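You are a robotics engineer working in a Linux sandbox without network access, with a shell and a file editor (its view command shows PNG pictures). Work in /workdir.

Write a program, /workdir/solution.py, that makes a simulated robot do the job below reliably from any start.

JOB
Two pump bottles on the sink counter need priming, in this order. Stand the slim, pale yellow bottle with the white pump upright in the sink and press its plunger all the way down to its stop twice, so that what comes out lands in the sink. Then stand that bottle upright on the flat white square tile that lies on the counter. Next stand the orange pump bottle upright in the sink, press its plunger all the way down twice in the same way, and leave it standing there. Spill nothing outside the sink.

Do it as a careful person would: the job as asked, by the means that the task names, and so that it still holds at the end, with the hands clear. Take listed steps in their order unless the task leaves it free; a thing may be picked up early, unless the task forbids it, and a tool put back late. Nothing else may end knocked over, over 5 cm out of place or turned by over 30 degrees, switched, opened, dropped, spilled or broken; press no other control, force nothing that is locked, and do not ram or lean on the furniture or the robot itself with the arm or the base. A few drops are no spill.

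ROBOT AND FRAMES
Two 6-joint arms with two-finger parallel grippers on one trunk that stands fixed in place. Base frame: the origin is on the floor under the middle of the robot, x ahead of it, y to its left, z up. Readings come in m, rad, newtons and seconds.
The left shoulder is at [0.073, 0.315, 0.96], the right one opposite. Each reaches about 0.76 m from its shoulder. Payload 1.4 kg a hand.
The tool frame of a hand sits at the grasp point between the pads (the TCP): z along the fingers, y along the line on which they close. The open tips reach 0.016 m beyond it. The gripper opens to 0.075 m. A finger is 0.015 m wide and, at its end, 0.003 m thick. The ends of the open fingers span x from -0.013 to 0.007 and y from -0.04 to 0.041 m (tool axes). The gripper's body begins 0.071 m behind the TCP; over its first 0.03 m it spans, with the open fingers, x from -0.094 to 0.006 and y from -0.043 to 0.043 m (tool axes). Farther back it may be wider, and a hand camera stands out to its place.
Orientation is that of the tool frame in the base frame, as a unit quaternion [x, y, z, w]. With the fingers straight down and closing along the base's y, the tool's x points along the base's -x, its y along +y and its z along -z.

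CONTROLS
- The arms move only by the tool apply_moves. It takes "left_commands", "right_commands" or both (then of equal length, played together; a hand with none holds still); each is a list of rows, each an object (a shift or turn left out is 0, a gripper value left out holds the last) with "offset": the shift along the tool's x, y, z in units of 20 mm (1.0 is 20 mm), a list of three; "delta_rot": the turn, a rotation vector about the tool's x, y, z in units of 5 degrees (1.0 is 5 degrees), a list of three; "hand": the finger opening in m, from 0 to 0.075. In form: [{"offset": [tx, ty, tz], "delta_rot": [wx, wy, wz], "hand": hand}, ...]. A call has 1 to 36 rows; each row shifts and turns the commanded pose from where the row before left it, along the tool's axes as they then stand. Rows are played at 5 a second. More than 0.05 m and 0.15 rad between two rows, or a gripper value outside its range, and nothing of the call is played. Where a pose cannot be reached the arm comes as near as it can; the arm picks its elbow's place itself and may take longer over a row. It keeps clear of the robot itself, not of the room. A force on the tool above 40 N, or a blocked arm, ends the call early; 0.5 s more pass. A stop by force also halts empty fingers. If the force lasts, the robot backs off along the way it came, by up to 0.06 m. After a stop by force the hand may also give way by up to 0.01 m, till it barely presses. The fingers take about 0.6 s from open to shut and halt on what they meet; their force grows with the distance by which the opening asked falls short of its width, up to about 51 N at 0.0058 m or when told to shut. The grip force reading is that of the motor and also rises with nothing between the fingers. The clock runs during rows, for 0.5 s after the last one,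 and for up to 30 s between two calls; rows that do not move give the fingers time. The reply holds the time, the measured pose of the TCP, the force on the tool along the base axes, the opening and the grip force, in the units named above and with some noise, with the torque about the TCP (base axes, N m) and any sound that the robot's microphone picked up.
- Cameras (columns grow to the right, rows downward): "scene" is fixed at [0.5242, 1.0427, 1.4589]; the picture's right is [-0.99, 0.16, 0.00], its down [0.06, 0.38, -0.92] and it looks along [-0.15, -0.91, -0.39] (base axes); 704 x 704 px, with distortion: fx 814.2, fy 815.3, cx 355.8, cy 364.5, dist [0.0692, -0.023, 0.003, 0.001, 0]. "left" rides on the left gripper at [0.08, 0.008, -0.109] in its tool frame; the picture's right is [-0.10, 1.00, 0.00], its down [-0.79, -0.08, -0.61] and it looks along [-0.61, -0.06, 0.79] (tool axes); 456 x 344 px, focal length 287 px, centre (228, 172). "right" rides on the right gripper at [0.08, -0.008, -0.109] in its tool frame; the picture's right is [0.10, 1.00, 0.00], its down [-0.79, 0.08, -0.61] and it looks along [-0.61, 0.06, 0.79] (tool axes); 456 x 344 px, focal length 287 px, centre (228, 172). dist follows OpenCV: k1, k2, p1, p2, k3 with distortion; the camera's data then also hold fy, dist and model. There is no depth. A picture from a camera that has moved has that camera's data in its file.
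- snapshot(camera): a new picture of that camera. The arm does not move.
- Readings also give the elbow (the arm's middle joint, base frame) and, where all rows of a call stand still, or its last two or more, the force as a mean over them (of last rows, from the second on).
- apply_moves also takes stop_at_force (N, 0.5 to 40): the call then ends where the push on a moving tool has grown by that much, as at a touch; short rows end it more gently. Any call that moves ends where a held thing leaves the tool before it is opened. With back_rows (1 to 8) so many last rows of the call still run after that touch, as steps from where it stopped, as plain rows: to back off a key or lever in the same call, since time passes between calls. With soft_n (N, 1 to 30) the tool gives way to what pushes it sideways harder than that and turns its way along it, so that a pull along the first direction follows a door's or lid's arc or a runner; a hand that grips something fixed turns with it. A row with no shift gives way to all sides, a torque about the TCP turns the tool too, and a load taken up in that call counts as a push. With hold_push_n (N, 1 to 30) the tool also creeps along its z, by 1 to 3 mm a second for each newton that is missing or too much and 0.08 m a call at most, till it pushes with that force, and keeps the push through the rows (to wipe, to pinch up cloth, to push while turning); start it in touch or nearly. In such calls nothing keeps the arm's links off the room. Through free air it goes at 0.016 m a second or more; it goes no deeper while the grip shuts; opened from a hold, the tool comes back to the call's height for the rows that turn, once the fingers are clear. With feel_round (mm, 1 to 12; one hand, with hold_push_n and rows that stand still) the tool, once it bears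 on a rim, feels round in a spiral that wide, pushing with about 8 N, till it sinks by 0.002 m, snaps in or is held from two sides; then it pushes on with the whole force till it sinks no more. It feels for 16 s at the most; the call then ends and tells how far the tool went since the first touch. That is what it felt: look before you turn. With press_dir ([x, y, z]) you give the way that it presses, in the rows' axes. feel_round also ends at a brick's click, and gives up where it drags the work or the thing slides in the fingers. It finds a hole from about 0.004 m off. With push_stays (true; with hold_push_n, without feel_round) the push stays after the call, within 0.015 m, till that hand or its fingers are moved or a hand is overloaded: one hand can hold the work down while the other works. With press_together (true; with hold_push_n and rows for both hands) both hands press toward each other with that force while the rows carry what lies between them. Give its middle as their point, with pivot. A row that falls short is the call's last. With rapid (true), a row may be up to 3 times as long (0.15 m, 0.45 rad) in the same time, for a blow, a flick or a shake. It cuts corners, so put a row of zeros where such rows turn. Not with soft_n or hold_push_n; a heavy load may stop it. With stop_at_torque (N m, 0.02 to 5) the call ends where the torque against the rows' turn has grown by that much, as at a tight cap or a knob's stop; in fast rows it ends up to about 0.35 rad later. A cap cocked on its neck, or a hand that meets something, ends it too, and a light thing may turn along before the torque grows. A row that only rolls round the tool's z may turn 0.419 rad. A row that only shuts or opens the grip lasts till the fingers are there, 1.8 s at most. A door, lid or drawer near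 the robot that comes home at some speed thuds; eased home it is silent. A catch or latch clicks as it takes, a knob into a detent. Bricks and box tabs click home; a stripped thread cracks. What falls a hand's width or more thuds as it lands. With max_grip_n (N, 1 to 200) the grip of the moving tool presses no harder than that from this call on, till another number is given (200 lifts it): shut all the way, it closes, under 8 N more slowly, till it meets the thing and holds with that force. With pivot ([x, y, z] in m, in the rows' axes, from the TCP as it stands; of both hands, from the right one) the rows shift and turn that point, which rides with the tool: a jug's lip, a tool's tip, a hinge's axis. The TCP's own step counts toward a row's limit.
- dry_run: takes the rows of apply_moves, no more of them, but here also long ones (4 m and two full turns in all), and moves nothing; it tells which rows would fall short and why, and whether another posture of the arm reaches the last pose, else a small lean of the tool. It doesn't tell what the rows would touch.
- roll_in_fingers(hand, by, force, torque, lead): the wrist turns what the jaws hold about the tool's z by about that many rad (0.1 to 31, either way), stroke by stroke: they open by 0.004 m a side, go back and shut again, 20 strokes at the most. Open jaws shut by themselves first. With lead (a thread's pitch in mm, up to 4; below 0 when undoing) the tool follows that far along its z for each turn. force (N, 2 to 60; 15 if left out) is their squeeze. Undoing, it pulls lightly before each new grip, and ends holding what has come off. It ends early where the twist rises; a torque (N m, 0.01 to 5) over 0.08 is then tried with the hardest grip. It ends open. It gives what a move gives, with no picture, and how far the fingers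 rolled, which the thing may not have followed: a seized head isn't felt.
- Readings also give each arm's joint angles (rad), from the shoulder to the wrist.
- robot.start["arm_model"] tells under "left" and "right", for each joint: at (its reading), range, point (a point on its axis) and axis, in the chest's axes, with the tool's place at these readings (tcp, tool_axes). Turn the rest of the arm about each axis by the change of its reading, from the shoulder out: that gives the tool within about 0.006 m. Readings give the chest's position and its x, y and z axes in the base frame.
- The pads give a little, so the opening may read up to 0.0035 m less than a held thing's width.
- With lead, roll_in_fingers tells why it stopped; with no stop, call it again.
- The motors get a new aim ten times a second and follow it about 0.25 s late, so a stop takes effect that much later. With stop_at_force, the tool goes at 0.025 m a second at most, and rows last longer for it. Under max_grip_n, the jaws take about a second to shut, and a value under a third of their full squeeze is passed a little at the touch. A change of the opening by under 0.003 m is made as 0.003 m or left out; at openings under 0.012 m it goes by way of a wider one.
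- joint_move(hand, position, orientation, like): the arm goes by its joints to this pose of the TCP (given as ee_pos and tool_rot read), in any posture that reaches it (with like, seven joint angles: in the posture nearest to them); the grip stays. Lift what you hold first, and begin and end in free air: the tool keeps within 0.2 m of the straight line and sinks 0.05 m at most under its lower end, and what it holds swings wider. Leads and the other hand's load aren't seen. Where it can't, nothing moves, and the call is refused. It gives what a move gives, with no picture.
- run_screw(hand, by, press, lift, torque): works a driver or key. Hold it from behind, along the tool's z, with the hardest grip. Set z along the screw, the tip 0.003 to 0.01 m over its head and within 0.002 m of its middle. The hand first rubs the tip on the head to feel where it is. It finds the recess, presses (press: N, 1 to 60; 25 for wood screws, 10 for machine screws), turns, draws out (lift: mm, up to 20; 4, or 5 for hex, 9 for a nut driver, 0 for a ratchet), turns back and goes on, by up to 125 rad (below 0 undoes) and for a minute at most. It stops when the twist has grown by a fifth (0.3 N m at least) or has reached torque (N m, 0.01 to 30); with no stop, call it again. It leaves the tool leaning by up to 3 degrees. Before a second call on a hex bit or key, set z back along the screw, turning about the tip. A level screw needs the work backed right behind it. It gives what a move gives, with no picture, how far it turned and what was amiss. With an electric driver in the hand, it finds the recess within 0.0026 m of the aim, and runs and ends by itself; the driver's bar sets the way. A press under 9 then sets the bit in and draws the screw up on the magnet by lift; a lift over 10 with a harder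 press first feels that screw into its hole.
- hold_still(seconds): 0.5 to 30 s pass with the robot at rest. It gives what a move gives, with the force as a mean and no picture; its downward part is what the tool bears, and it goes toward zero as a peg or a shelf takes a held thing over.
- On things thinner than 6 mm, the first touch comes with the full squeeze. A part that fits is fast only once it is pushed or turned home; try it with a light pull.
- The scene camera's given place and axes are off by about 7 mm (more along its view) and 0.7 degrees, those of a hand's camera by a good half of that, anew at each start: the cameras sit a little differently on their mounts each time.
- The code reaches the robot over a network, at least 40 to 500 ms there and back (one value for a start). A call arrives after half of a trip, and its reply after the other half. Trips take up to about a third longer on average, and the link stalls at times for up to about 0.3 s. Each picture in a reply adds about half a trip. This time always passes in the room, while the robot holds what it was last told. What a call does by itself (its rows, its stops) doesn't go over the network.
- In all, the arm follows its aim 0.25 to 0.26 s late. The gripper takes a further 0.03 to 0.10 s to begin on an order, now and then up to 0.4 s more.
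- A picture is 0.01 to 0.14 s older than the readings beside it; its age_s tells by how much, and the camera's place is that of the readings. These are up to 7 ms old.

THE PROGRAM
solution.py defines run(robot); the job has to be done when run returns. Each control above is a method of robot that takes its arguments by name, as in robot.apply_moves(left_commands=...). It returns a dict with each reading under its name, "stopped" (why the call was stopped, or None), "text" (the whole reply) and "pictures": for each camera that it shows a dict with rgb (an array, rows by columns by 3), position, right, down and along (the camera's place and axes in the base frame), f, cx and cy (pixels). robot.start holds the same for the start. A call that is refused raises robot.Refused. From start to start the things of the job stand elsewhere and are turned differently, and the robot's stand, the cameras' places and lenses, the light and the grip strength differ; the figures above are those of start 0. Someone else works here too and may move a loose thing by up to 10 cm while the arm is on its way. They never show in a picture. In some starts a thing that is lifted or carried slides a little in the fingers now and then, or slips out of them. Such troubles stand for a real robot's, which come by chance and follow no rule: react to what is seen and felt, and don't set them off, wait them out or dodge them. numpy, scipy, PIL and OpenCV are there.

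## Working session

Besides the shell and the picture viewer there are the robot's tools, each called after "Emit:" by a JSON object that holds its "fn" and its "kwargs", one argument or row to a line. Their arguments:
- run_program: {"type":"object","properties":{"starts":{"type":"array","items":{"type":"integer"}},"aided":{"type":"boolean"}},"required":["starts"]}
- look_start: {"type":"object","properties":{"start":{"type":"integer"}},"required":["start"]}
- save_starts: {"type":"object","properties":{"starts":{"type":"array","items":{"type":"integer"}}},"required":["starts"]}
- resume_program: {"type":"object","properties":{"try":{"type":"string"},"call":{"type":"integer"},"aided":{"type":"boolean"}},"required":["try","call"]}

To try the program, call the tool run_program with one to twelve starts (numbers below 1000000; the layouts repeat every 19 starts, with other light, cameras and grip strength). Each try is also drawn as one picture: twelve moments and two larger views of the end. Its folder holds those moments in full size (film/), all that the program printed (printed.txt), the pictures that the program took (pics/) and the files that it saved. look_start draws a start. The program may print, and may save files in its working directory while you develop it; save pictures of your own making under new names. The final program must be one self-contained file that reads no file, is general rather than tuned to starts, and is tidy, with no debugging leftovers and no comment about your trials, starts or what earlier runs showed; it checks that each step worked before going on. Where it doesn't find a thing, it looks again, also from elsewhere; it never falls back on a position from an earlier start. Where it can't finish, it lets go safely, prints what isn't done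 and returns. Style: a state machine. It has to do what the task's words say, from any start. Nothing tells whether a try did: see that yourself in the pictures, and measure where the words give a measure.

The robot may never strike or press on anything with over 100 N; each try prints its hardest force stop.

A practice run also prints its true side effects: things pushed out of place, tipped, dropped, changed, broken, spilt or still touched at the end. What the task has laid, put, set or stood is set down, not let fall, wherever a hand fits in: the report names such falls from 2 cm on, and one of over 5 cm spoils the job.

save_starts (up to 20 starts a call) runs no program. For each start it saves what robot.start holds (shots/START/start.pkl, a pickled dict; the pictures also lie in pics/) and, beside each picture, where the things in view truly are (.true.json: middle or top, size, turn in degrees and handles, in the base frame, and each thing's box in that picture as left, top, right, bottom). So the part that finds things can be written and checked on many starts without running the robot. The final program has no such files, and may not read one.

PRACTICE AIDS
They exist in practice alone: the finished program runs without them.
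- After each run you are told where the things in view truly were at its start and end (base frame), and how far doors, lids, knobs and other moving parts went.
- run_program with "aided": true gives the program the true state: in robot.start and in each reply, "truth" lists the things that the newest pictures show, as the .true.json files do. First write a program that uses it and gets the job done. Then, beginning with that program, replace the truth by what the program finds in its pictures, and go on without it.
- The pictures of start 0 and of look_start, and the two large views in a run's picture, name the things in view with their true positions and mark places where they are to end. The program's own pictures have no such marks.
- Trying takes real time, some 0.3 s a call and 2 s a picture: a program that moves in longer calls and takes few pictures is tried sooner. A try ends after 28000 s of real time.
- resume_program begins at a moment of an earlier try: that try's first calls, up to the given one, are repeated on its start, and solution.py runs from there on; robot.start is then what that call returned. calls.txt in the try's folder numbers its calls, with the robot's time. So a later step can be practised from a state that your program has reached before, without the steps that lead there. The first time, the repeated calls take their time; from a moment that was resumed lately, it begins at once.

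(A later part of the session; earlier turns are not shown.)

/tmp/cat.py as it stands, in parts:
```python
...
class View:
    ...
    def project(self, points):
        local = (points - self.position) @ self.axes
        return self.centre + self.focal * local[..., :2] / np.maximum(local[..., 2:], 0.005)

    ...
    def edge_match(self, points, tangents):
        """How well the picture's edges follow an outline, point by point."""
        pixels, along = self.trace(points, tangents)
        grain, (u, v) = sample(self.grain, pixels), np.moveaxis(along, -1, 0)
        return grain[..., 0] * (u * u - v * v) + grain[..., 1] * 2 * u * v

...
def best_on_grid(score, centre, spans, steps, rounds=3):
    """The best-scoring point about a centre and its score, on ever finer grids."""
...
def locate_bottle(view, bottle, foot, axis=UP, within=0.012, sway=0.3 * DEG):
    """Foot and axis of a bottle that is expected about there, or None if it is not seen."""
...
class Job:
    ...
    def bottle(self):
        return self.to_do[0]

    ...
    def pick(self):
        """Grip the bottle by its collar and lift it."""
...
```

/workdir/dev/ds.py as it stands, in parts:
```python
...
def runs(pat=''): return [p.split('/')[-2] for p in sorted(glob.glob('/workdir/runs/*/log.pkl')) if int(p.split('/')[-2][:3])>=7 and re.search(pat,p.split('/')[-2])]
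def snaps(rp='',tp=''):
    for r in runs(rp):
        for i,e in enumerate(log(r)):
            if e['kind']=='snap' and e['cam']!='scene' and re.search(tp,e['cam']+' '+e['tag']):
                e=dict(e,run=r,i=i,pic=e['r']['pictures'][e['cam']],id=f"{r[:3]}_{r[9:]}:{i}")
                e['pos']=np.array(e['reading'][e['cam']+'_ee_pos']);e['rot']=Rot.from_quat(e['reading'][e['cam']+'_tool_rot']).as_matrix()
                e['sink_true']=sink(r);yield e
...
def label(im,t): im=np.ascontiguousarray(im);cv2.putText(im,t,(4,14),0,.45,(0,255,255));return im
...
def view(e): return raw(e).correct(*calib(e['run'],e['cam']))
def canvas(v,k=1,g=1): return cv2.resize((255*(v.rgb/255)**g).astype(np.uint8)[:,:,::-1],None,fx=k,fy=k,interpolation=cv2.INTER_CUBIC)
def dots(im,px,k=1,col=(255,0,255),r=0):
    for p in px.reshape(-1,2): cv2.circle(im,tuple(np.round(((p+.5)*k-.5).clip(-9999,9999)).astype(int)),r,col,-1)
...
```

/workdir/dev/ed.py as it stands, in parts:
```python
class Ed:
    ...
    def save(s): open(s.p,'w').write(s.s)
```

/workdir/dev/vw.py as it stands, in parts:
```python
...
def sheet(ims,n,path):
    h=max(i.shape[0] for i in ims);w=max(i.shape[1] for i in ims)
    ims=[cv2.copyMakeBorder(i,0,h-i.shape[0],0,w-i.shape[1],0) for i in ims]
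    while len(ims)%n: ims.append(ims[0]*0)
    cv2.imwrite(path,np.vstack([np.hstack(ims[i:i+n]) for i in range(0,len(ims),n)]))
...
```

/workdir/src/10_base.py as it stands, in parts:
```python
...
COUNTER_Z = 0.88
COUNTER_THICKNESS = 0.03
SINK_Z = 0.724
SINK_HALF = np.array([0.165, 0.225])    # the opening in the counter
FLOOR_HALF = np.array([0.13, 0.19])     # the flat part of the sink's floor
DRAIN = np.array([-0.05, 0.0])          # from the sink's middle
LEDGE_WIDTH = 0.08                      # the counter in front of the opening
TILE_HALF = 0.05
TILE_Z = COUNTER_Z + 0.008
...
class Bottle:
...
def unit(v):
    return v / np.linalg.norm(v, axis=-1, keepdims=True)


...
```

```bash
cd /workdir && cat src/40_job.py
```

```text
# ----------------------------------------------------------- state machine

LIFT = 0.035                # a carried bottle's foot above the counter
CARRY_Z = COUNTER_Z + LIFT
SINK_TILTS = np.arange(40, 49, 2) * DEG     # steep enough for the camera to clear the ledge
COUNTER_TILTS = np.arange(42, 76, 3) * DEG
SPARE = 0.012               # reach and room to keep in hand at a goal
HAND_CLEARANCE = 0.105      # from the other bottle's axis to the hand's middle line
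FLEX = 0.0003               # m / N by which the readings overstate a press
STROKES = 2
MAX_TROUBLES = 6


class State(Enum):
    SURVEY = auto()
    FIND = auto()
    PLAN = auto()
    PICK = auto()
    CARRY = auto()
    SET_DOWN = auto()
    PUMP = auto()
    CHECK = auto()
    RECOVER = auto()
    GIVE_UP = auto()
    DONE = auto()


class Place(Enum):
    SINK = auto()
    LEDGE = auto()      # where one hand leaves a bottle for the other
    TILE = auto()


@dataclass
class Hold:
    """A bottle's foot and axis in the frame of the hand that holds it."""
    foot: np.ndarray
    axis: np.ndarray

    @classmethod
    def planned(cls, bottle, tilt):
        axis = hand_axes(0.0, tilt).T @ UP
        return cls(-bottle.grip_height * axis, axis)

    def pose(self, foot, heading, lean=0.0):
        """The hand's pose that puts the foot there; a lean swings the top back."""
        forward = unit(np.cross([0.0, 1.0, 0.0], self.axis))
        upright = np.array([forward, np.cross(self.axis, forward), self.axis])
        rot = turn(heading * UP) @ turn([0.0, -lean, 0.0]) @ upright
        return foot - rot @ self.foot, rot


@dataclass
class Trip:
    """One pick and place."""
    place: Place
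    tilt: float
    pick_heading: float
    goal: np.ndarray
    goal_heading: float


class Job:
    def __init__(self, robot):
        self.left, self.right = Hand(robot, "left"), Hand(robot, "right")
        self.yellow = Bottle("pale yellow bottle", 0.0185, 0.173, 1.7, pale_yellow)
        self.orange = Bottle("orange bottle", 0.026, 0.178, 3.3, orange)
        self.to_do = [self.yellow, self.orange]
        self.hand = self.left   # the hand at work
        self.at_bottle = False  # whether its fingers are about the bottle
        self.sink = self.tile = self.trip = self.hold = None
        self.troubles = 0

    def run(self):
        steps = {State.SURVEY: self.survey, State.FIND: self.find, State.PLAN: self.plan,
                 State.PICK: self.pick, State.CARRY: self.carry, State.SET_DOWN: self.set_down,
                 State.PUMP: self.pump, State.CHECK: self.check, State.RECOVER: self.recover,
                 State.GIVE_UP: self.give_up}
        state = State.SURVEY
        while state is not State.DONE:
            try:
                state = steps[state]()
            except Trouble as trouble:
                print(f"{state.name}: {trouble}")
                self.troubles += 1
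                state = State.RECOVER if self.troubles <= MAX_TROUBLES else State.GIVE_UP

    @property
    def bottle(self):
        return self.to_do[0]

    @property
    def other(self):
        return self.orange if self.bottle is self.yellow else self.yellow

    # States. Each returns the next one or raises Trouble.

    def survey(self):
        """Raise both hands and find the sink, the bottles and the tile."""
        for hand in (self.left, self.right):
            hand.rise()
        views = [hand.look_toward(hand.outward * angle * DEG)
                 for hand in (self.left, self.right) for angle in (-30, -8, 15)]
        self.sink = find_sink(views)
        self.tile = find_tile(views)
        for bottle in self.to_do:
            bottle.foot = find_bottle(views, bottle)
        return State.PLAN

    def find(self):
        views = [self.hand.look_toward(self.hand.bearing(self.bottle.foot))]
        self.bottle.foot = find_bottle(views, self.bottle)
        return State.GIVE_UP if self.bottle.foot is None else State.PLAN

    def plan(self):
        """Choose the next step from where the bottle stands."""
        bottle = self.bottle
        primed = bottle.strokes >= STROKES
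        if not primed and self.in_sink(bottle.foot):
            return State.PUMP
        place = Place.TILE if primed and bottle is self.yellow else Place.SINK
        if primed and (self.on_tile if place is Place.TILE else self.in_sink)(bottle.foot):
            return State.CHECK
        hands = sorted((self.left, self.right), key=lambda hand: flat_distance(hand.base, bottle.foot))
        for stop in (place, Place.LEDGE):
            for hand in hands:
                self.trip = self.plan_trip(hand, stop)
                if self.trip:
                    self.take_turn(hand)
                    return State.PICK
        raise Trouble(f"no hand can get at the {bottle.name}")

    def pick(self):
        """Grip the bottle by its collar and lift it."""
        hand, bottle, trip = self.hand, self.bottle, self.trip
        self.reach_for_collar(trip.pick_heading, trip.tilt)
        hand.grip(0.05, 0.036, 0.0, 0.0, 0.0)
        self.hold = Hold.planned(bottle, trip.tilt)
        self.check_grip()
        hand.move(self.carry_pose(bottle.foot + LIFT * UP, trip.pick_heading), load=bottle.weight, speed=0.05)
        self.check_hold()
        return State.CARRY

    def carry(self):
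        """Bring the bottle over its goal, low and round the other bottle."""
        hand, trip, start = self.hand, self.trip, self.bottle.foot
        path = [self.carry_pose(np.r_[start[:2], z], trip.pick_heading)
                for z in np.arange(CARRY_Z, start[2] + LIFT + 0.02, -0.04)[::-1]]
        if trip.place is Place.TILE:
            bearing = hand.bearing(self.tile) - hand.outward * 22 * DEG
            viewpoint = hand.base + 0.26 * ahead(bearing)
            path += self.route(start, trip.pick_heading, viewpoint, bearing)
            hand.move(*path, (path[-1][0] + 0.02 * UP, hand_axes(bearing, 32 * DEG)), speed=0.12)
            self.tile = trip.goal = find_tile([hand.look(), self.partner(hand).look_toward(self.partner(hand).bearing(self.tile))])
            trip.goal_heading = self.free_heading(hand, self.tile, trip.tilt)
            path = self.route(viewpoint, bearing, trip.goal, trip.goal_heading)
        else:
            path += self.route(start, trip.pick_heading, trip.goal, trip.goal_heading)
        hand.move(*path, speed=0.12)
        self.check_grip()
        return State.SET_DOWN

    def set_down(self):
        """Lower the bottle until it bears on its foot, then let go."""
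        hand, bottle, trip = self.hand, self.bottle, self.trip
        if trip.place is Place.SINK:
            hand.move(*[self.carry_pose(trip.goal + rise * UP, trip.goal_heading)
                        for rise in (0.15, 0.11, 0.07, LIFT)], speed=0.1)
        if trip.place is Place.TILE:
            self.partner(hand).look()
            hand.robot.snapshot(camera="scene")
        self.check_hold()
        pos, rot = self.hold.pose(trip.goal, trip.goal_heading)
        hand.move((pos + 0.012 * UP, rot), speed=0.05)
        hand.settle(0.003)
        hand.move((pos, rot), load=0.0, speed=0.015, keep_trim=True)
        for _ in range(7):
            height = hand.pos[2]
            hand.move((np.r_[pos[:2], height - 0.002], rot), load=hand.load - 0.7, speed=0.02, keep_trim=True)
            if hand.pos[2] > height - 0.0015:
                break
        else:
            raise Trouble(f"the {bottle.name} finds nothing to stand on")
        self.check_grip()
        hand.move((np.r_[pos[:2], hand.pos[2]], rot), load=0.0, keep_trim=True)
        hand.release()
        self.hold, bottle.foot = None, trip.goal
        self.sight_bottle()
        return State.PLAN

    def pump(self):
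        """Press the plunger to its stop with the shut fingertips, stroke by stroke."""
        hand, bottle = self.hand, self.bottle
        heading = hand.heading
        head = bottle.foot + (bottle.height + HEAD_HEIGHT) * UP
        for tilt in np.arange(40, 61, 2) * DEG:
            rot = hand_axes(heading, tilt)
            touch = head - rot @ FINGERTIP
            if hand.reaches(touch + 0.02 * UP, rot):
                break
        beside = hand.pos, hand.rot
        hand.move((touch + 0.016 * UP, rot), speed=0.08)
        hand.settle(0.005)
        hand.grip(0.0, 0.0, 0.0)
        while bottle.strokes < STROKES:
            hand.move((touch + 0.007 * UP, rot), speed=0.03, keep_trim=True)
            hand.settle()
            hand.look()
            self.press(touch, rot)
            bottle.strokes += 1
            hand.move((touch + 0.016 * UP, rot), load=0.0, speed=0.04)
        hand.grip(OPEN, OPEN, OPEN)
        hand.move(beside, speed=0.08)
        self.sight_bottle()
        return State.PLAN

    def check(self):
        """Clear the hand and see from a distance that the bottle is where it belongs."""
        self.withdraw()
        views = [self.hand.look_toward(self.hand.bearing(self.bottle.foot))]
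        self.bottle.foot = find_bottle(views, self.bottle)
        self.to_do.pop(0)
        return State.FIND if self.to_do else State.DONE

    def recover(self):
        self.hand.look()
        self.hand.robot.snapshot(camera="scene")
        self.hand.play([self.hand.sent] * 3)
        self.hand.grip(OPEN, OPEN)
        self.hold = None
        self.withdraw()
        return State.FIND

    def give_up(self):
        return State.DONE

    # Planning.

    def in_sink(self, foot):
        return foot[2] < COUNTER_Z - 0.08 and np.all(np.abs(foot[:2] - self.sink) < FLOOR_HALF - 0.005)

    def on_tile(self, foot):
        return flat_distance(foot, self.tile) < TILE_HALF - self.yellow.radius - 0.005

    def partner(self, hand):
        return self.right if hand is self.left else self.left

    def goals(self, hand, place):
        """Spots for the bottle's foot, the best first."""
        x, y = self.sink
        taker = self.partner(hand)
        if place is Place.TILE:
            return [self.tile]
        if place is Place.LEDGE:
            ledge = [np.array([x - SINK_HALF[0] - LEDGE_WIDTH / 2, aside, COUNTER_Z])
                     for aside in hand.outward * np.arange(0.04, 0.25, 0.02)]
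            return [spot for spot in ledge if self.clearance(spot, taker.bearing(spot)) > HAND_CLEARANCE + 0.02]
        spots = [np.array([x - short, y + hand.outward * aside, SINK_Z])
                 for short in (0.095, 0.105) for aside in np.r_[np.arange(0.13, -0.14, -0.02), 0.15]]
        spots = [spot for spot in spots if flat_distance(spot, self.sink + DRAIN) > self.bottle.radius + 0.035]
        hands = [hand]
        if self.bottle is self.yellow and hand.outward * self.tile[1] < 0:
            hands.append(taker)
        return sorted(spots, key=lambda spot: sum(self.awkwardness(each, spot) for each in hands))

    def awkwardness(self, hand, spot):
        """How far the hand has to tilt and swing to hold the bottle at a spot in the sink."""
        for tilt in SINK_TILTS:
            heading = self.free_heading(hand, spot, tilt, SPARE)
            if heading is not None:
                return min(tilt + 0.4 * abs(heading - hand.bearing(spot)), 52 * DEG)
        return 52 * DEG

    def clearance(self, foot, heading):
        """Distance from the other bottle to a hand that works at this spot."""
        offset = (self.other.foot - foot)[:2]
        along = np.clip(offset @ ahead(heading)[:2], -0.25, 0.0)
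        return np.linalg.norm(offset - along * ahead(heading)[:2])

    def free_heading(self, hand, foot, tilt, spare=0.002):
        """A heading from which the hand can hold the bottle at this spot, or None."""
        collar = foot + self.bottle.grip_height * UP
        for swing in (0, 10, -10, 20, -20, 30, -30, 40, -40):
            heading = hand.bearing(foot) + swing * DEG
            if self.clearance(foot, heading) > HAND_CLEARANCE + spare:
                beyond = collar + spare * ahead(heading) + 0.004 * UP
                return heading if hand.reaches(beyond, hand_axes(heading, tilt)) else None
        return None

    def plan_trip(self, hand, place):
        foot = self.bottle.foot
        deep = place is Place.SINK or foot[2] < COUNTER_Z - 0.08
        picks = [(tilt, self.free_heading(hand, foot, tilt, spare))
                 for spare in (SPARE, 0.002) for tilt in (SINK_TILTS if deep else COUNTER_TILTS)]
        picks = [(tilt, heading) for tilt, heading in picks if heading is not None]
        for goal in self.goals(hand, place) if picks else []:
            for tilt, pick_heading in picks:
                goal_heading = self.free_heading(hand, goal, tilt, SPARE)
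                if goal_heading is not None:
                    return Trip(place, tilt, pick_heading, goal, goal_heading)
        return None

    def route(self, start, start_heading, goal, goal_heading):
        """Poses that lead back to a lane along the counter, along it and in to the goal."""
        for lane in np.arange(min(start[0], goal[0]), 0.24, -0.02):
            corners = np.array([np.r_[(foot - back * (foot[0] - lane) / np.cos(heading) * ahead(heading))[:2], heading]
                                for foot, heading, back in ((start, start_heading, 0), (start, start_heading, 1),
                                                            (goal, goal_heading, 1), (goal, goal_heading, 0))])
            steps = np.vstack([np.linspace(a, b, 2 + int(flat_distance(a, b) / 0.04))[1:]
                               for a, b in zip(corners, corners[1:])])
            if all(self.clearance(step, step[2]) > HAND_CLEARANCE - 0.005 for step in steps):
                break
        return [self.carry_pose(np.array([x, y, CARRY_Z]), heading) for x, y, heading in steps]

    def carry_pose(self, foot, heading):
        """The hand's pose for a foot's place, leaning the bottle only to reach it."""
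        for lean in np.arange(0, 31, 2) * DEG:
            pose = self.hold.pose(foot, heading, lean)
            if self.hand.reaches(*pose):
                return pose
        raise Trouble(f"the {self.hand.side} hand cannot carry the bottle that far")

    # Parts of the steps.

    def take_turn(self, hand):
        """Park the hand at work if the other one is to go on."""
        if hand is not self.hand:
            self.withdraw()
            self.hand.park()
            self.hand = hand

    def withdraw(self):
        """Take the open fingers up and back, off the bottle."""
        hand = self.hand
        if self.at_bottle:
            pos, rot, back = hand.pos, hand.rot, -ahead(hand.heading)
            clear = pos + 0.12 * back
            clear[2] = max(pos[2] + 0.04, COUNTER_Z + 0.14)
            hand.move((pos + 0.04 * back + 0.03 * UP, rot), (clear, rot), load=0.0, speed=0.12)
            self.at_bottle = False
            hand.look()

    def sight_bottle(self):
        """Measure where the bottle stands, from close by."""
        foot, axis = fit_bottle(self.hand.look(), self.bottle, self.bottle.foot, UP)
        if axis[2] < np.cos(8 * DEG):
            raise Trouble(f"the {self.bottle.name} does not stand where it should")
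        self.bottle.foot = foot + self.bottle.grip_height * (axis - UP)

    def reach_for_collar(self, heading, tilt):
        """Bring the open fingers about the collar, looking again on the way."""
        hand, bottle = self.hand, self.bottle
        rot = hand_axes(heading, tilt)
        if not self.at_bottle:
            hand.park(hand.bearing(bottle.foot - 0.25 * ahead(heading)))
            for back, up in ((0.12, 0.03), (0.045, 0.015)):
                hand.move((bottle.foot + (bottle.grip_height + up) * UP - back * ahead(heading), rot))
                self.sight_bottle()
        self.at_bottle = True
        for _ in range(3):
            hand.move((bottle.foot + bottle.grip_height * UP, rot), speed=0.06, keep_trim=True)
            hand.settle()
            self.sight_bottle()
            if np.linalg.norm(bottle.foot + bottle.grip_height * UP - hand.pos) < 0.003:
                return
        raise Trouble(f"the fingers do not line up with the {bottle.name}")

    def check_grip(self):
        if self.hand.opening < 0.018:
            raise Trouble(f"the {self.bottle.name} is not in the fingers")

    def check_hold(self):
        """Measure how the bottle now sits in the fingers."""
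        self.check_grip()
        hand = self.hand
        view = hand.look()
        foot, axis = fit_bottle(view, self.bottle, hand.pos + hand.rot @ self.hold.foot, hand.rot @ self.hold.axis)
        self.hold = Hold(hand.rot.T @ (foot - hand.pos), hand.rot.T @ axis)

    def press(self, touch, rot):
        """One stroke: lean on the head harder and harder, then ease off."""
        hand = self.hand

        def push(force):
            hand.add_trim(0.6 * hand.miss() * [1, 1, 0, 0.5, 0.5, 0.5])
            hand.move((np.r_[touch[:2], min(hand.pos[2], touch[2])], rot), load=-force, speed=0.02, keep_trim=True)

        for force in (1, 3, 6, 9, 12, 15, 19, 23, 27, 31):
            push(force)
            if force in (1, 19, 31):
                hand.look()
            if flat_distance(hand.pos, touch) > 0.012:
                break
        for part in (0.75, 0.5, 0.3, 0.15, 0.05):
            push(part * force)


def run(robot):
    Job(robot).run()
```

```bash
cd /workdir && cat dev/mk.sh dev/harness.py dev/truth_eyes.py dev/ds.py dev/pics.py dev/lg.py dev/ed.py
```

```text
#!/bin/sh
# usage: mk.sh truth|dev|final
cd /workdir
case $1 in
truth) cat src/*.py dev/harness.py dev/truth_eyes.py > solution.py;;
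dev) cat src/*.py dev/harness.py > solution.py;;
final) cat src/*.py > solution.py;;
esac
python -c "import ast;ast.parse(open('solution.py').read())"


# ---- development harness
import pickle as _pk, sys as _sys, time as _time
_LOG=[];_TRUE={}
class _Proxy:
    def __init__(s,robot):
        s._r=robot;s.start=robot.start;s.Refused=robot.Refused;s._note(robot.start)
        _LOG.append(dict(kind='start',r=robot.start,tag='start',truth=dict(_TRUE)))
    def _note(s,r):
        for t in r.get('truth') or []: _TRUE[t['name']]=t
    def __getattr__(s,name):
        def call(**kw):
            f=_sys._getframe(1);tags=[];arm=job=None
            while f and f.f_code.co_name!='run':
                if not f.f_code.co_name.startswith('<'): tags.append(f.f_code.co_name)
                o=f.f_locals.get('self')
                if isinstance(o,Arm): arm=o
                if isinstance(o,Job): job=o
                f=f.f_back
            r=getattr(s._r,name)(**kw);s._note(r)
            e=dict(kind='snap' if name=='snapshot' else 'move',name=name,kw=kw,r=r,tag='/'.join(t for t in tags[::-1] if t not in('play','look')),truth=dict(_TRUE),cam=kw.get('camera'),cpu=_time.process_time())
            if arm: e.update(side=arm.side,aim=arm.aim,sent=arm.sent,load=arm.load,trim=arm.trim,skew=arm.skew,reading=arm.reading if name=='snapshot' else r,mount=getattr(arm,'mount',None))
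            if job and job.to_do: e.update(bottle=job.bottle.name,foot=job.bottle.foot,hold=job.hold and (job.hold.foot,job.hold.axis),sink=job.sink,tile=job.tile,goal=job.trip and job.trip.goal)
            _LOG.append(e);return r
        return call
_run=run
def run(robot):
    try: _run(_Proxy(robot))
    finally: _pk.dump(_LOG,open('log.pkl','wb'))
def _tb(bottle):
    n='cleanser bottle' if 'yellow' in bottle.name else 'shower oil bottle'
    c=np.array(_TRUE[n]['centre']);ax=-unit(np.array(_TRUE[n+' pump']['axis']))
    return c-ax*bottle.height/2,ax
def find_sink(views):
    if 'care sink' in _TRUE: return np.array(_TRUE['care sink']['top'][:2])
    return np.array(_TRUE['toothbrush']['centre'][:2])+[.165,.62]
def find_tile(views): return np.r_[_TRUE['white swatch tile']['centre'][:2],TILE_Z]
def find_bottle(views,bottle):
    f,a=_tb(bottle);return f if a[2]>.99 else None
def fit_bottle(view,bottle,foot,axis): return _tb(bottle)
import pickle,glob,numpy as np,re,sys,cv2,functools
sys.path[:0]=['/workdir/dev']
from scipy.spatial.transform import Rotation as Rot
from vw import sheet
from fake import layout
@functools.lru_cache(4)
def log(r): return pickle.load(open(f'/workdir/runs/{r}/log.pkl','rb'))
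def runs(pat=''): return [p.split('/')[-2] for p in sorted(glob.glob('/workdir/runs/*/log.pkl')) if int(p.split('/')[-2][:3])>=7 and re.search(pat,p.split('/')[-2])]
def snaps(rp='',tp=''):
    for r in runs(rp):
        for i,e in enumerate(log(r)):
            if e['kind']=='snap' and e['cam']!='scene' and re.search(tp,e['cam']+' '+e['tag']):
                e=dict(e,run=r,i=i,pic=e['r']['pictures'][e['cam']],id=f"{r[:3]}_{r[9:]}:{i}")
                e['pos']=np.array(e['reading'][e['cam']+'_ee_pos']);e['rot']=Rot.from_quat(e['reading'][e['cam']+'_tool_rot']).as_matrix()
                e['sink_true']=sink(r);yield e
@functools.lru_cache(None)
def sink(r): return np.array(layout(int(r[9:])%19)['care sink']['top'][:2])
def bottle(e,yellow):
    n='cleanser bottle' if yellow else 'shower oil bottle';T=e['truth']
    if n not in T: return None,None
    ax=-np.array(T[n+' pump']['axis']) if n+' pump' in T else np.array([0,0,1.]);ax=ax/np.linalg.norm(ax)
    return np.array(T[n]['centre'])-ax*T[n]['size'][2]/2,ax
def label(im,t): im=np.ascontiguousarray(im);cv2.putText(im,t,(4,14),0,.45,(0,255,255));return im
import types
S=types.ModuleType('S');sys.modules['S']=S
exec(compile(''.join(open(f).read() for f in sorted(glob.glob('/workdir/src/*.py'))),'/tmp/cat.py','exec'),S.__dict__);open('/tmp/cat.py','w').write(''.join(open(f).read() for f in sorted(glob.glob('/workdir/src/*.py'))))
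def raw(e): return S.View(e['pic'],e['pos'],e['rot'],e['reading'][e['cam']+'_gripper_width'])
@functools.lru_cache(None)
def calib(r,side):
    vs=[raw(e) for e in snaps(r+'$',side+' survey')][:3]
    m=S.measure_mount(vs)
    for v in vs: v.correct(np.eye(3),m)
    return S.measure_skew(vs,np.eye(3)),m
def view(e): return raw(e).correct(*calib(e['run'],e['cam']))
def canvas(v,k=1,g=1): return cv2.resize((255*(v.rgb/255)**g).astype(np.uint8)[:,:,::-1],None,fx=k,fy=k,interpolation=cv2.INTER_CUBIC)
def dots(im,px,k=1,col=(255,0,255),r=0):
    for p in px.reshape(-1,2): cv2.circle(im,tuple(np.round(((p+.5)*k-.5).clip(-9999,9999)).astype(int)),r,col,-1)
def line(im,px,k=1,col=(255,0,255),closed=False): cv2.polylines(im,[np.round(((px+.5)*k-.5).clip(-9999,9999)*16).astype(np.int32)],closed,col,1,cv2.LINE_AA,4)
import sys,pickle,numpy as np,cv2,re
sys.path.insert(0,'/workdir/dev');from vw import sheet
ims=[]
for r in sys.argv[2:]:
    L=pickle.load(open(f'runs/{r}/log.pkl','rb'))
    for i,e in enumerate(L):
        if e['kind']=='snap' and re.search(sys.argv[1],e['cam']+' '+e['tag']):
            im=e['r']['pictures'][e['cam']]['rgb'][::-1,::-1,::-1].copy()
            if e['cam']=='scene': im=cv2.resize(im[::-1,::-1],(344,344),interpolation=cv2.INTER_AREA)
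            cv2.putText(im,f"{r[9:]} {i} {e['cam'][0]} {e['tag']}",(4,14),0,.5,(0,255,255));ims.append(im)
sheet(ims,4,'v/a.png')
import pickle,sys,numpy as np,re
from scipy.spatial.transform import Rotation as Rot
L=pickle.load(open('runs/'+sys.argv[1]+'/log.pkl','rb'));pat=sys.argv[2] if len(sys.argv)>2 else ''
lo,hi=(int(sys.argv[3]),int(sys.argv[4])) if len(sys.argv)>3 else (0,9999)
f=lambda v,k=1000,d=0:'['+' '.join(f'{x*k:.{d}f}' for x in v)+']'
for i,e in enumerate(L):
    if e['kind']!='move' or not re.search(pat,e['tag']) or not lo<=i<=hi: continue
    r=e['r'];s=e['side'];p=np.array(r[s+'_ee_pos']);R=Rot.from_quat(r[s+'_tool_rot']).as_matrix()
    o=f"{i} {r['t']} {s[0]} {e['tag'][-22:]} p{f(p)} e{f(p-e['aim'][0])} r{f(Rot.from_matrix(e['aim'][1].T@R).as_rotvec(),57.3,1)} L{e['load']:.1f} w{r[s+'_gripper_width']*1000:.1f}"
    n='cleanser bottle' if 'yellow' in e.get('bottle','') else 'shower oil bottle'
    T=e['truth']
    if n in T and n+' pump' in T:
        ax=-np.array(T[n+' pump']['axis']);c=np.array(T[n]['centre']);h=T[n]['size'][2]
        o+=f" | foot{f(c-ax*h/2)} ax{f(ax[:2],57.3)} col-tcp{f(c+ax*(h/2-.006)-p)} pump{T[n+' pump']['now']*1000:.1f}"
    if 'press' in e['tag']: o+=f" Fz{r[s+'_wrist_force'][2]}"
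    extra=[f'{k}:{v}' for k,v in r.items() if not re.match('left|right|chest|t$|text|truth|pictures',k) and v]
    print(o,*extra)
class Ed:
    def __init__(s,p): s.p='/workdir/'+p;s.s=open(s.p).read()
    def sub(s,a,b):
        assert s.s.count(a)==1,(a,s.s.count(a));s.s=s.s.replace(a,b);return s
    def between(s,a,b,new):
        i=s.s.index(a);j=s.s.index(b,i);s.s=s.s[:i]+new+s.s[j:];return s
    def save(s): open(s.p,'w').write(s.s)
```

```bash
cd /workdir && python dev/pics.py 'survey' 008_start19 008_start30 && cat dev/tb.py dev/fake.py dev/sim.py dev/vw.py
```

```text
import sys,time;sys.path.insert(0,'/workdir/dev');from ds import *
RES={};ims=[];rng=np.random.default_rng(0);f=lambda v,k=1000,d=1:'['+' '.join(f'{x*k:5.{d}f}' for x in v)+']'
for e in snaps(sys.argv[1],sys.argv[2]):
    y='yellow' in e['bottle'];b=S.Bottle('b',*((.0185,.173,1.7,S.pale_yellow) if y else (.026,.178,3.3,S.orange)));foot,ax=bottle(e,y);v=view(e)
    if ax[2]<.9: continue
    t0=time.time();held='hold' in e['tag'] or 'carry' in e['tag'];tops=[]
    for k in range(3):
        F,A,q,sc=S.locate_bottle(v,b,foot+rng.normal(0,.004,3),ax,.018,np.radians(2 if held else .3));tops.append(F+A*b.height)
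    top=foot+ax*b.height;d=top-v.position;d[2]=0;d=S.unit(d);B=np.array([d,np.cross(S.UP,d),S.UP])
    print(e['id'],e['cam'][0],e['tag'][-14:].ljust(14),f"L{e['load']:3.0f} col{sc:.2f}",'top',f(B@(tops[-1]-top)),'ax',f((B@(A-ax))[:2],57.3),f'q{q:.2f} sd{np.ptp(tops,axis=0).max()*1000:.1f} {(time.time()-t0)/3:.2f}s')
    im=canvas(v,2,.7);P,T=S.bottle_outline(b,tops[-1],A,v.position);n,o,w=S.nearest_edges(v,P,T,1);px=v.project(P)
    n,o,w=S.nearest_edges(v,P,T,1.5);h=(P-tops[-1])@A;rad=P-tops[-1]-h[:,None]*A;wall=np.abs(T@A)>.5;out=np.where(wall[:,None],S.unit(rad),A);g=((v.project(P+1e-3*out)-px)*n).sum(1)
    if np.linalg.norm(top-v.position)<.2 and e['load']>=0:
        for hh,ww,oo,gg,wl in zip(h,w,o,g,wall):
            if ww>.3: RES.setdefault((y,wl,round(hh*1000)),[]).append(oo/gg)
    dots(im,px[w>.4],2,(0,200,0),1);dots(im,px[w<=.4],2,(0,0,255),1);u=int(np.clip(v.project(tops[-1])[0]*2,135,777))
    ims.append(label(im[:520,u-135:u+135][::-1,::-1],e['id']))
sheet(ims[:28],7,'v/a.png')
if len(sys.argv)>3:
  for y in(True,False): print(y,*[f'{k[2]}{"" if k[1] else "rim"}:{np.median(v):.2f}' for k,v in sorted(RES.items()) if k[0]==y and k[2]>-70])
# kinematic stand-in to catch coding errors and check planning
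import sys,pickle,json,glob,numpy as np,os,time
from scipy.spatial.transform import Rotation as Rot
SINK={3:(.645,-.01),9:(.645,-.01),11:(.645,-.01),12:(.695,.04),15:(.645,.04),16:(.645,-.06),17:(.645,-.01)}
def layout(s):
    T={}
    for f in glob.glob(f'/workdir/shots/{s}/pics/*.true.json'):
        for t in json.load(open(f))['things']: T[t['name']]=t
    if s in SINK: T['care sink']={'name':'care sink','top':[*SINK[s],.724]}
    return T
if __name__=='__main__':
  sys.path.insert(0,'/workdir');import solution as S
  class R: pass
  for s in range(19):
    r=R();r.start=pickle.load(open(f'/workdir/shots/{s}/start.pkl','rb'));r.Refused=KeyError;T=layout(s)
    j=S.Job(r);j.sink=np.array(T['care sink']['top'][:2]);j.tile=np.r_[T['white swatch tile']['centre'][:2],.888]
    j.yellow.foot=np.r_[T['cleanser bottle']['centre'][:2],.88];j.orange.foot=np.r_[T['shower oil bottle']['centre'][:2],.88]
    def tt(h): j.hand=h
    j.take_turn=tt;out=f'{s}: ';t0=time.time()
    for k in range(12):
        if not j.to_do: break
        st=j.plan()
        if st==S.State.PICK:
            t=j.trip;out+=f"{j.hand.side[0]}>{t.place.name}{t.goal[:2].round(3)} t{t.tilt/S.DEG:.0f} d{(t.pick_heading-j.hand.bearing(j.bottle.foot))/S.DEG:.0f},{(t.goal_heading-j.hand.bearing(t.goal))/S.DEG:.0f} | ";j.bottle.foot=t.goal
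        elif st==S.State.PUMP: j.bottle.strokes=2
        else: j.to_do.pop(0)
    print(out,round(time.time()-t0,1))
# kinematic stand-in: catches coding errors and shows the planned paths
import sys,pickle,numpy as np,copy,time,os
sys.path[:0]=['/workdir','/workdir/dev'];import solution as S
from fake import layout
from scipy.spatial.transform import Rotation as Rot
class Sim:
    Refused=KeyError
    def __init__(s,n):
        s.start=pickle.load(open(f'/workdir/shots/{n}/start.pkl','rb'));s.T=layout(n);s.t=0;s.calls=0;s.pics=0
        for b in('cleanser bottle','shower oil bottle'): s.T.setdefault(b+' pump',{'name':b+' pump','axis':[0,0,-1.],'now':0})
        s.p={h:np.array(s.start[h+'_ee_pos']) for h in('left','right')};s.R={h:Rot.from_quat(s.start[h+'_tool_rot']).as_matrix() for h in s.p};s.w={h:.075 for h in s.p};s.held={}
        s.start['truth']=list(s.T.values());s.read={};s.trace=[]
    def snapshot(s,camera): s.pics+=1;return {'pictures':{camera:s.start['pictures'][camera]}}
    def apply_moves(s,**kw):
        f=sys._getframe(1)
        while not isinstance(f.f_locals.get('self'),S.Arm): f=f.f_back
        arm=f.f_locals['self'];h=arm.side;rows=kw[h+'_commands'];s.t+=.2*len(rows)+.7;s.calls+=1
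        for r in rows:
            assert np.linalg.norm(r['offset'])*.02<=.05 and np.linalg.norm(r['delta_rot'])*5*S.DEG<=.15,r
            s.w[h]=r.get('hand',s.w[h]);s.p[h]=s.p[h]+s.R[h]@np.array(r['offset'])*.02;s.R[h]=s.R[h]@S.turn(np.array(r['delta_rot'])*5*S.DEG)
            if not arm.chain.inverse(s.p[h],s.R[h])[1] and abs(arm.load)<.1 and not arm.trim.any(): print('unreached',h,s.p[h].round(3))
            s.trace.append((h,s.p[h],s.R[h]))
        p,R=arm.aim;p=p.copy()
        if s.w[h]>.03: s.held.pop(h,None)
        for b in('cleanser bottle','shower oil bottle'):
            c=np.array(s.T[b]['centre']);ax=-np.array(s.T[b+' pump']['axis']);H=s.T[b]['size'][2]
            if s.w[h]<.02 and h not in s.held and np.linalg.norm(c+ax*H/2-p)<.015: s.held[h]=(b,R.T@(c-p),R.T@ax)
        if h in s.held:
            b,c,ax=s.held[h]
            if arm.load<0: p[2]=s.read[h+'_ee_pos'][2]
            s.T[b]=dict(s.T[b],centre=p+R@c);s.T[b+' pump']=dict(s.T[b+' pump'],axis=-R@ax)
        elif arm.load<0: p[2]=s.top-min(.013,-arm.load*.0008)+arm.load*.00045
        else: s.top=p[2]-.007
        s.read.update({h+'_ee_pos':p,h+'_tool_rot':Rot.from_matrix(R).as_quat(),h+'_gripper_width':max(.027,s.w[h]) if h in s.held else s.w[h],'stopped':None,'truth':list(s.T.values()),h+'_wrist_force':[0,0,-arm.load]})
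        return dict(s.read)
os.chdir('/tmp');S._pk=type('x',(),{'dump':staticmethod(lambda *a:0)})
import cv2;from vw import sheet
ims=[]
for n in map(int,sys.argv[1:] or range(19)):
    r=Sim(n);T=copy.deepcopy(r.T);t0=time.time();S.run(r);print(n,'t',round(r.t),'calls',r.calls,'pics',r.pics,'cpu',round(time.time()-t0))
    im=np.full((330,480,3),255,np.uint8);px=lambda p:(int(240-p[1]*400),int(360-p[0]*400))
    k=np.array(T['care sink']['top'][:2]);cv2.rectangle(im,px(k-S.SINK_HALF),px(k+S.SINK_HALF),(0,0,0));cv2.line(im,px([k[0]-.245,-1]),px([k[0]-.245,1]),(0,0,0))
    for t in T.values():
        if 'foot_top_z' in t and t['foot_top_z'][0]>.87: cv2.circle(im,px(t['centre']),int(t['size'][0]*200),(0,140,255) if 'oil b' in t['name'] else (0,160,0),1)
    for h,p,R in r.trace:
        cv2.line(im,px(p),px(p-R[:,2]*.1),(255,220,220) if h=='left' else (220,220,255))
    for h,p,R in r.trace: cv2.circle(im,px(p),1,(255,0,0) if h=='left' else (0,0,255),-1)
    cv2.circle(im,px(T['shower oil bottle']['centre']),10,(0,140,255),2);cv2.putText(im,str(n),(5,20),0,.7,(0,0,0));ims.append(im)
sheet(ims,4,'/workdir/v/a.png')
import pickle,numpy as np,cv2,sys
def proj(c,P):
    d=np.atleast_2d(P)-c['position'];z=d@c['along']
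    x=d@c['right']/z;y=d@c['down']/z
    if 'dist' in c:
        k1,k2,p1,p2,k3=c['dist'];r2=x*x+y*y;g=1+k1*r2+k2*r2*r2
        x,y=x*g+2*p1*x*y+p2*(r2+2*x*x),y*g+p1*(r2+2*y*y)+2*p2*x*y
    return np.c_[c['f']*x+c['cx'],c.get('fy',c['f'])*y+c['cy']]
def things(r):
    t=r.get('truth') or []
    return t['things'] if isinstance(t,dict) else t
def sheet(ims,n,path):
    h=max(i.shape[0] for i in ims);w=max(i.shape[1] for i in ims)
    ims=[cv2.copyMakeBorder(i,0,h-i.shape[0],0,w-i.shape[1],0) for i in ims]
    while len(ims)%n: ims.append(ims[0]*0)
    cv2.imwrite(path,np.vstack([np.hstack(ims[i:i+n]) for i in range(0,len(ims),n)]))
def poly(im,c,P,col=(255,0,255),closed=True):
    P=np.array(P)
    if ((P-c['position'])@c['along']).min()<.02: return
    cv2.polylines(im,[np.round((proj(c,P)-.5).clip(-3000,3000)*16).astype(np.int32)],closed,col,1,cv2.LINE_AA,4)
def draw(im,c,t):
    n=t['name']
    if n.endswith('bottle'):
        p=np.array(t['centre']);v=np.cross(p-c['position'],[0,0,1]);v*=t['size'][0]/2/np.linalg.norm(v);u=np.array([0,0,t['size'][2]/2])
        poly(im,c,[p-u-v,p-u+v,p+u+v,p+u,p+u+[0,0,.032],p+u,p+u-v])
    if 'tile' in n:
        a=np.radians(t['yaw'])+np.pi/4+np.arange(4)*np.pi/2
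        poly(im,c,np.array(t['centre'])+np.c_[.0707*np.cos(a),.0707*np.sin(a),a*0+.004])
    if 'sink' in n:
        for z,hx,hy in ((0,.13,.19),(.156,.17,.23)): poly(im,c,np.array(t['top'])+[[hx,hy,z],[-hx,hy,z],[-hx,-hy,z],[hx,-hy,z]],(0,255,0))
if __name__=='__main__':
    L=pickle.load(open(sys.argv[1]+'/log.pkl','rb'));ims=[]
    for i,e in enumerate(L):
        if e['kind']=='snap' and e['cam']!='scene':
            c=e['r']['pictures'][e['cam']];im=c['rgb'][:,:,::-1].copy()
            for t in things(e['r']):
                if len(sys.argv)>2: draw(im,c,t)
            im=im[::-1,::-1].copy();cv2.putText(im,f"{i} {e['cam']} {e['tag']}",(4,14),0,.5,(0,255,255));ims.append(im)
    sheet(ims[eval('np.s_['+(sys.argv[3] if len(sys.argv)>3 else ':')+']')],4,'v/a.png')
```

View /workdir/v/a.png

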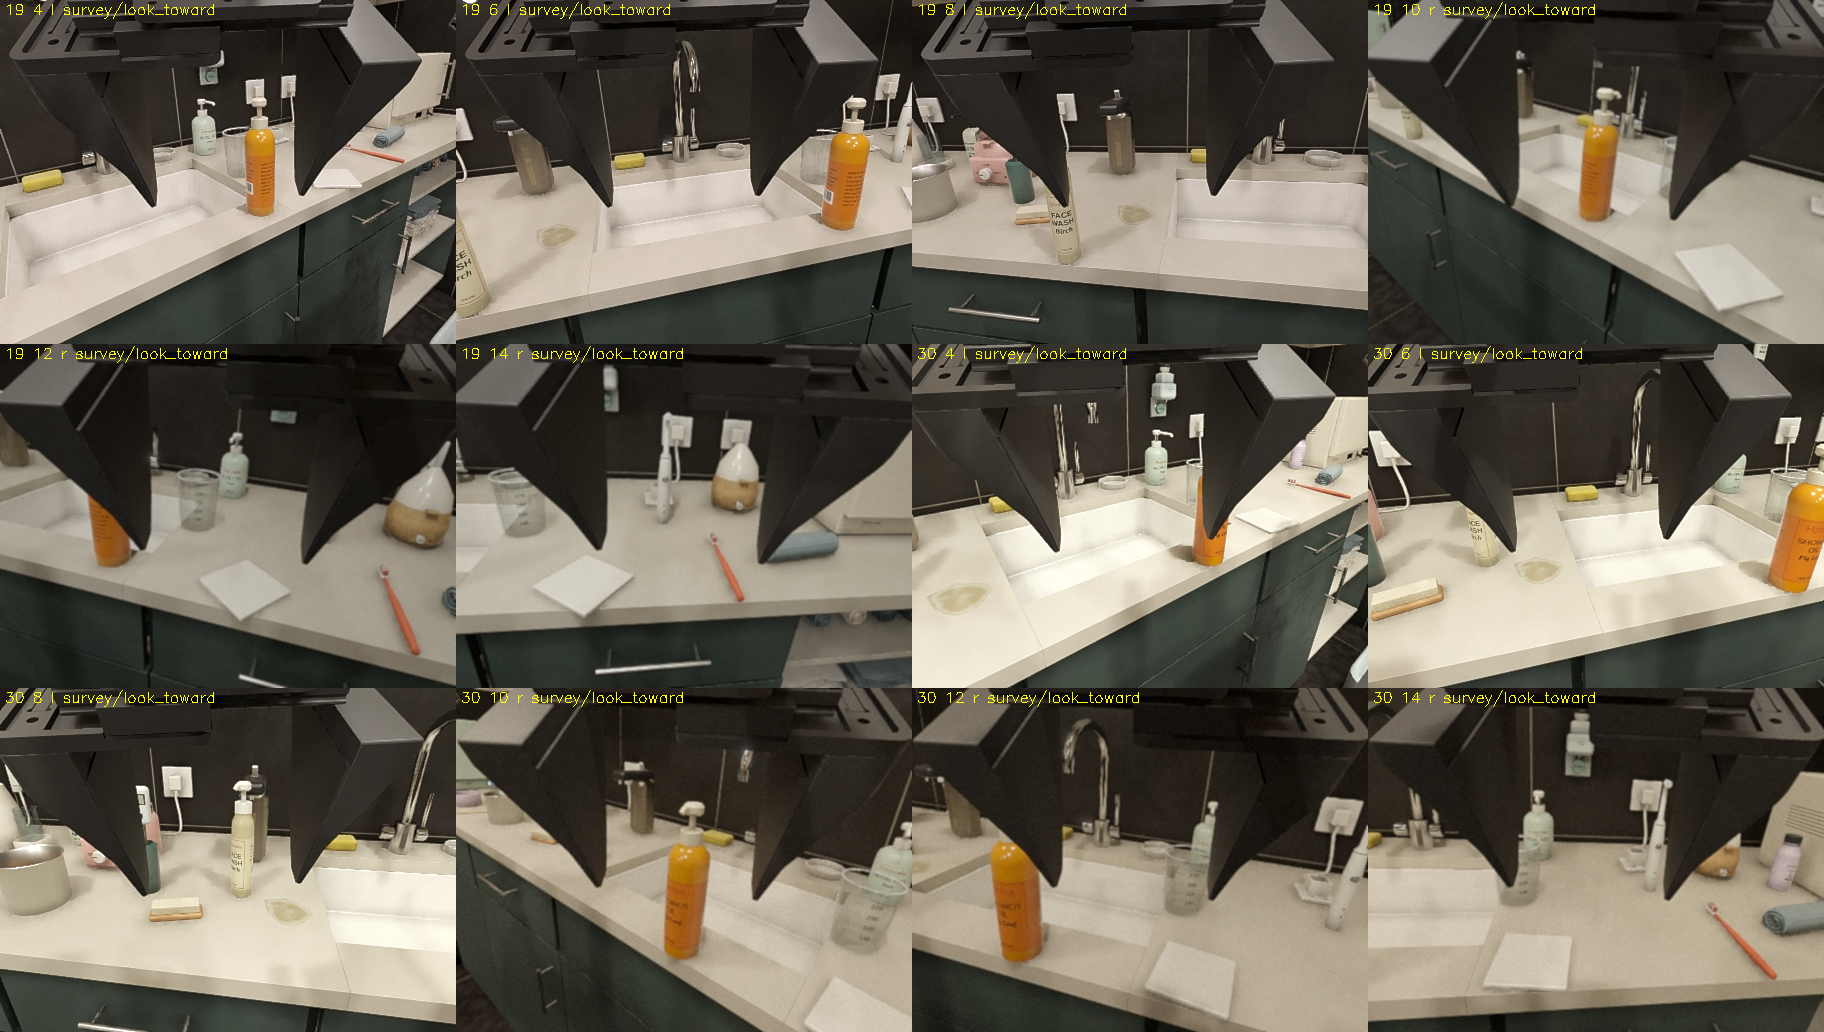

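```bash
cd /workdir && python - <<'E'
import sys;sys.path.insert(0,'dev');from ed import Ed
Ed('src/10_base.py').sub("SINK_HALF = np.array([0.165, 0.225])    #","SINK_HALF = np.array([0.16, 0.225])     #").sub("LEDGE_WIDTH = 0.08                      # the counter in front of the opening\n","LEDGE_WIDTH = 0.09                      # the counter in front of the opening\nSINK_TO_WALL = 0.3\n").save()
E
cat > src/24_counter.py <<'E'
# ------------------------------------------------------------ sink and tile

def straight_edges(*paths, step=0.012):
    """Points and tangents along paths of corners."""
    points, tangents = [], []
    for path in paths:
        for start, end in zip(np.array(path), np.array(path)[1:]):
            count = int(np.linalg.norm(end - start) / step)
            points += [start + (end - start) * (index + 0.5) / count for index in range(count)]
            tangents += [unit(end - start)] * count
    return np.array(points), np.array(tangents)


def outline_match(views, points, tangents):
    """A score for places of an outline."""
    return lambda places: np.mean([view.edge_match(points + places[:, None], tangents) for view in views], axis=(0, 2))


def find_sink(views):
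    """The middle of the sink's opening, from its rim and the counter's edges, or None."""
    (deep, wide), under = SINK_HALF, -COUNTER_THICKNESS
    front = -deep - LEDGE_WIDTH
    counter = [[(x, -0.4, z), (x, 0.4, z)] for x, z in ((front, 0.0), (front, under), (SINK_TO_WALL, 0.0))]
    rim = [[(-deep, wide, z), (deep, wide, z), (deep, -wide, z), (-deep, -wide, z)] for z in (0.0, under)]
    rim.append([(-deep, -wide, 0.0), (-deep, wide, 0.0)])
    guess = np.array([0.7, views[0].position[1], COUNTER_Z])
    guess, s0 = best_on_grid(outline_match(views, *straight_edges(*counter)), guess, [0.15, 0, 0.02], [0.003] * 3, 2)
    guess, s1 = best_on_grid(outline_match(views, *straight_edges(*rim)), guess * [1, 0, 1], [0, 0.3, 0], [0.002] * 3, 1)
    sink, score = best_on_grid(outline_match(views, *straight_edges(*counter, *rim)), guess, [0.012] * 3, [0.002] * 3, 2)
    return sink, s0, s1, score, counter + rim


E
cat > dev/ts.py <<'E'
import sys,time;sys.path.insert(0,'/workdir/dev');from ds import *
ims=[]
for r in runs(sys.argv[1]):
  for side in('left','right'):
    es=list(snaps(r+'$',side+' survey'))[:3];vs=[view(e) for e in es];t0=time.time()
    k,*sc,paths=S.find_sink(vs)
    off=[]
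    for e in snaps(r+'$',side+' pick.*sight'):
        y='yellow' in e['bottle'];b=S.Bottle('b',*((.0185,.173,1.7,S.pale_yellow) if y else (.026,.178,3.3,S.orange)));foot,ax=bottle(e,y)
        o=S.locate_bottle(view(e),b,foot,ax,.018);off.append((1000*(o[0]+o[1]*b.height-foot-ax*b.height)).round())
        if len(off)==3: break
    print(r,side[0],((k-np.r_[sink(r),.88])*1000).round(),np.round(sc,2),f'{time.time()-t0:.1f}s',*off)
    v=vs[0];im=canvas(v,2)
    for p in paths: dots(im,v.project(S.straight_edges(p,step=.02)[0]+k),2,(255,0,255),1)
    ims.append(label(im[::-1,::-1][200:],r))
sheet(ims[-6:],2,'v/a.png')
E
python dev/ts.py ''
```

```text
007_start2 l [  0. -11.  -5.] [0.51 0.24 0.33] 0.8s [ 7. -2.  1.] [ 6. -2.  2.] [ 4. -2.  1.]
007_start2 r [-11.  35.  -3.] [0.5  0.27 0.37] 0.4s
007_start22 l [-7. -3. 14.] [0.44 0.15 0.29] 0.4s
007_start22 r [-6. -5. -2.] [0.4  0.33 0.37] 0.4s
008_start19 l [-6.  3. -1.] [0.51 0.29 0.4 ] 0.8s [ 7.  0. -3.] [ 7.  0. -2.] [ 9.  0. -3.]
008_start19 r [-6. -7.  1.] [0.48 0.12 0.24] 0.4s
008_start22 l [-6. -3. 14.] [0.42 0.15 0.29] 0.8s [ 2. -3. 13.] [ 2. -4. 12.] [ 2. -5. 12.]
008_start22 r [-7. -7. -1.] [0.39 0.33 0.36] 0.5s
008_start24 l [-5. -1. -2.] [0.45 0.28 0.35] 0.8s [ 2.  3. -4.] [ 9.  1. -5.] [ 8.  2. -5.]
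008_start24 r [-8. -3.  2.] [0.46 0.21 0.32] 0.4s
008_start30 l [-4.  2.  5.] [0.38 0.22 0.3 ] 0.8s [ 1. -1.  5.] [ 0. -3.  5.] [ 2. -4.  6.]
008_start30 r [-7. -5.  4.] [0.4  0.24 0.31] 0.7s [10.  2.  0.] [8. 2. 0.] [6. 1. 1.]
```

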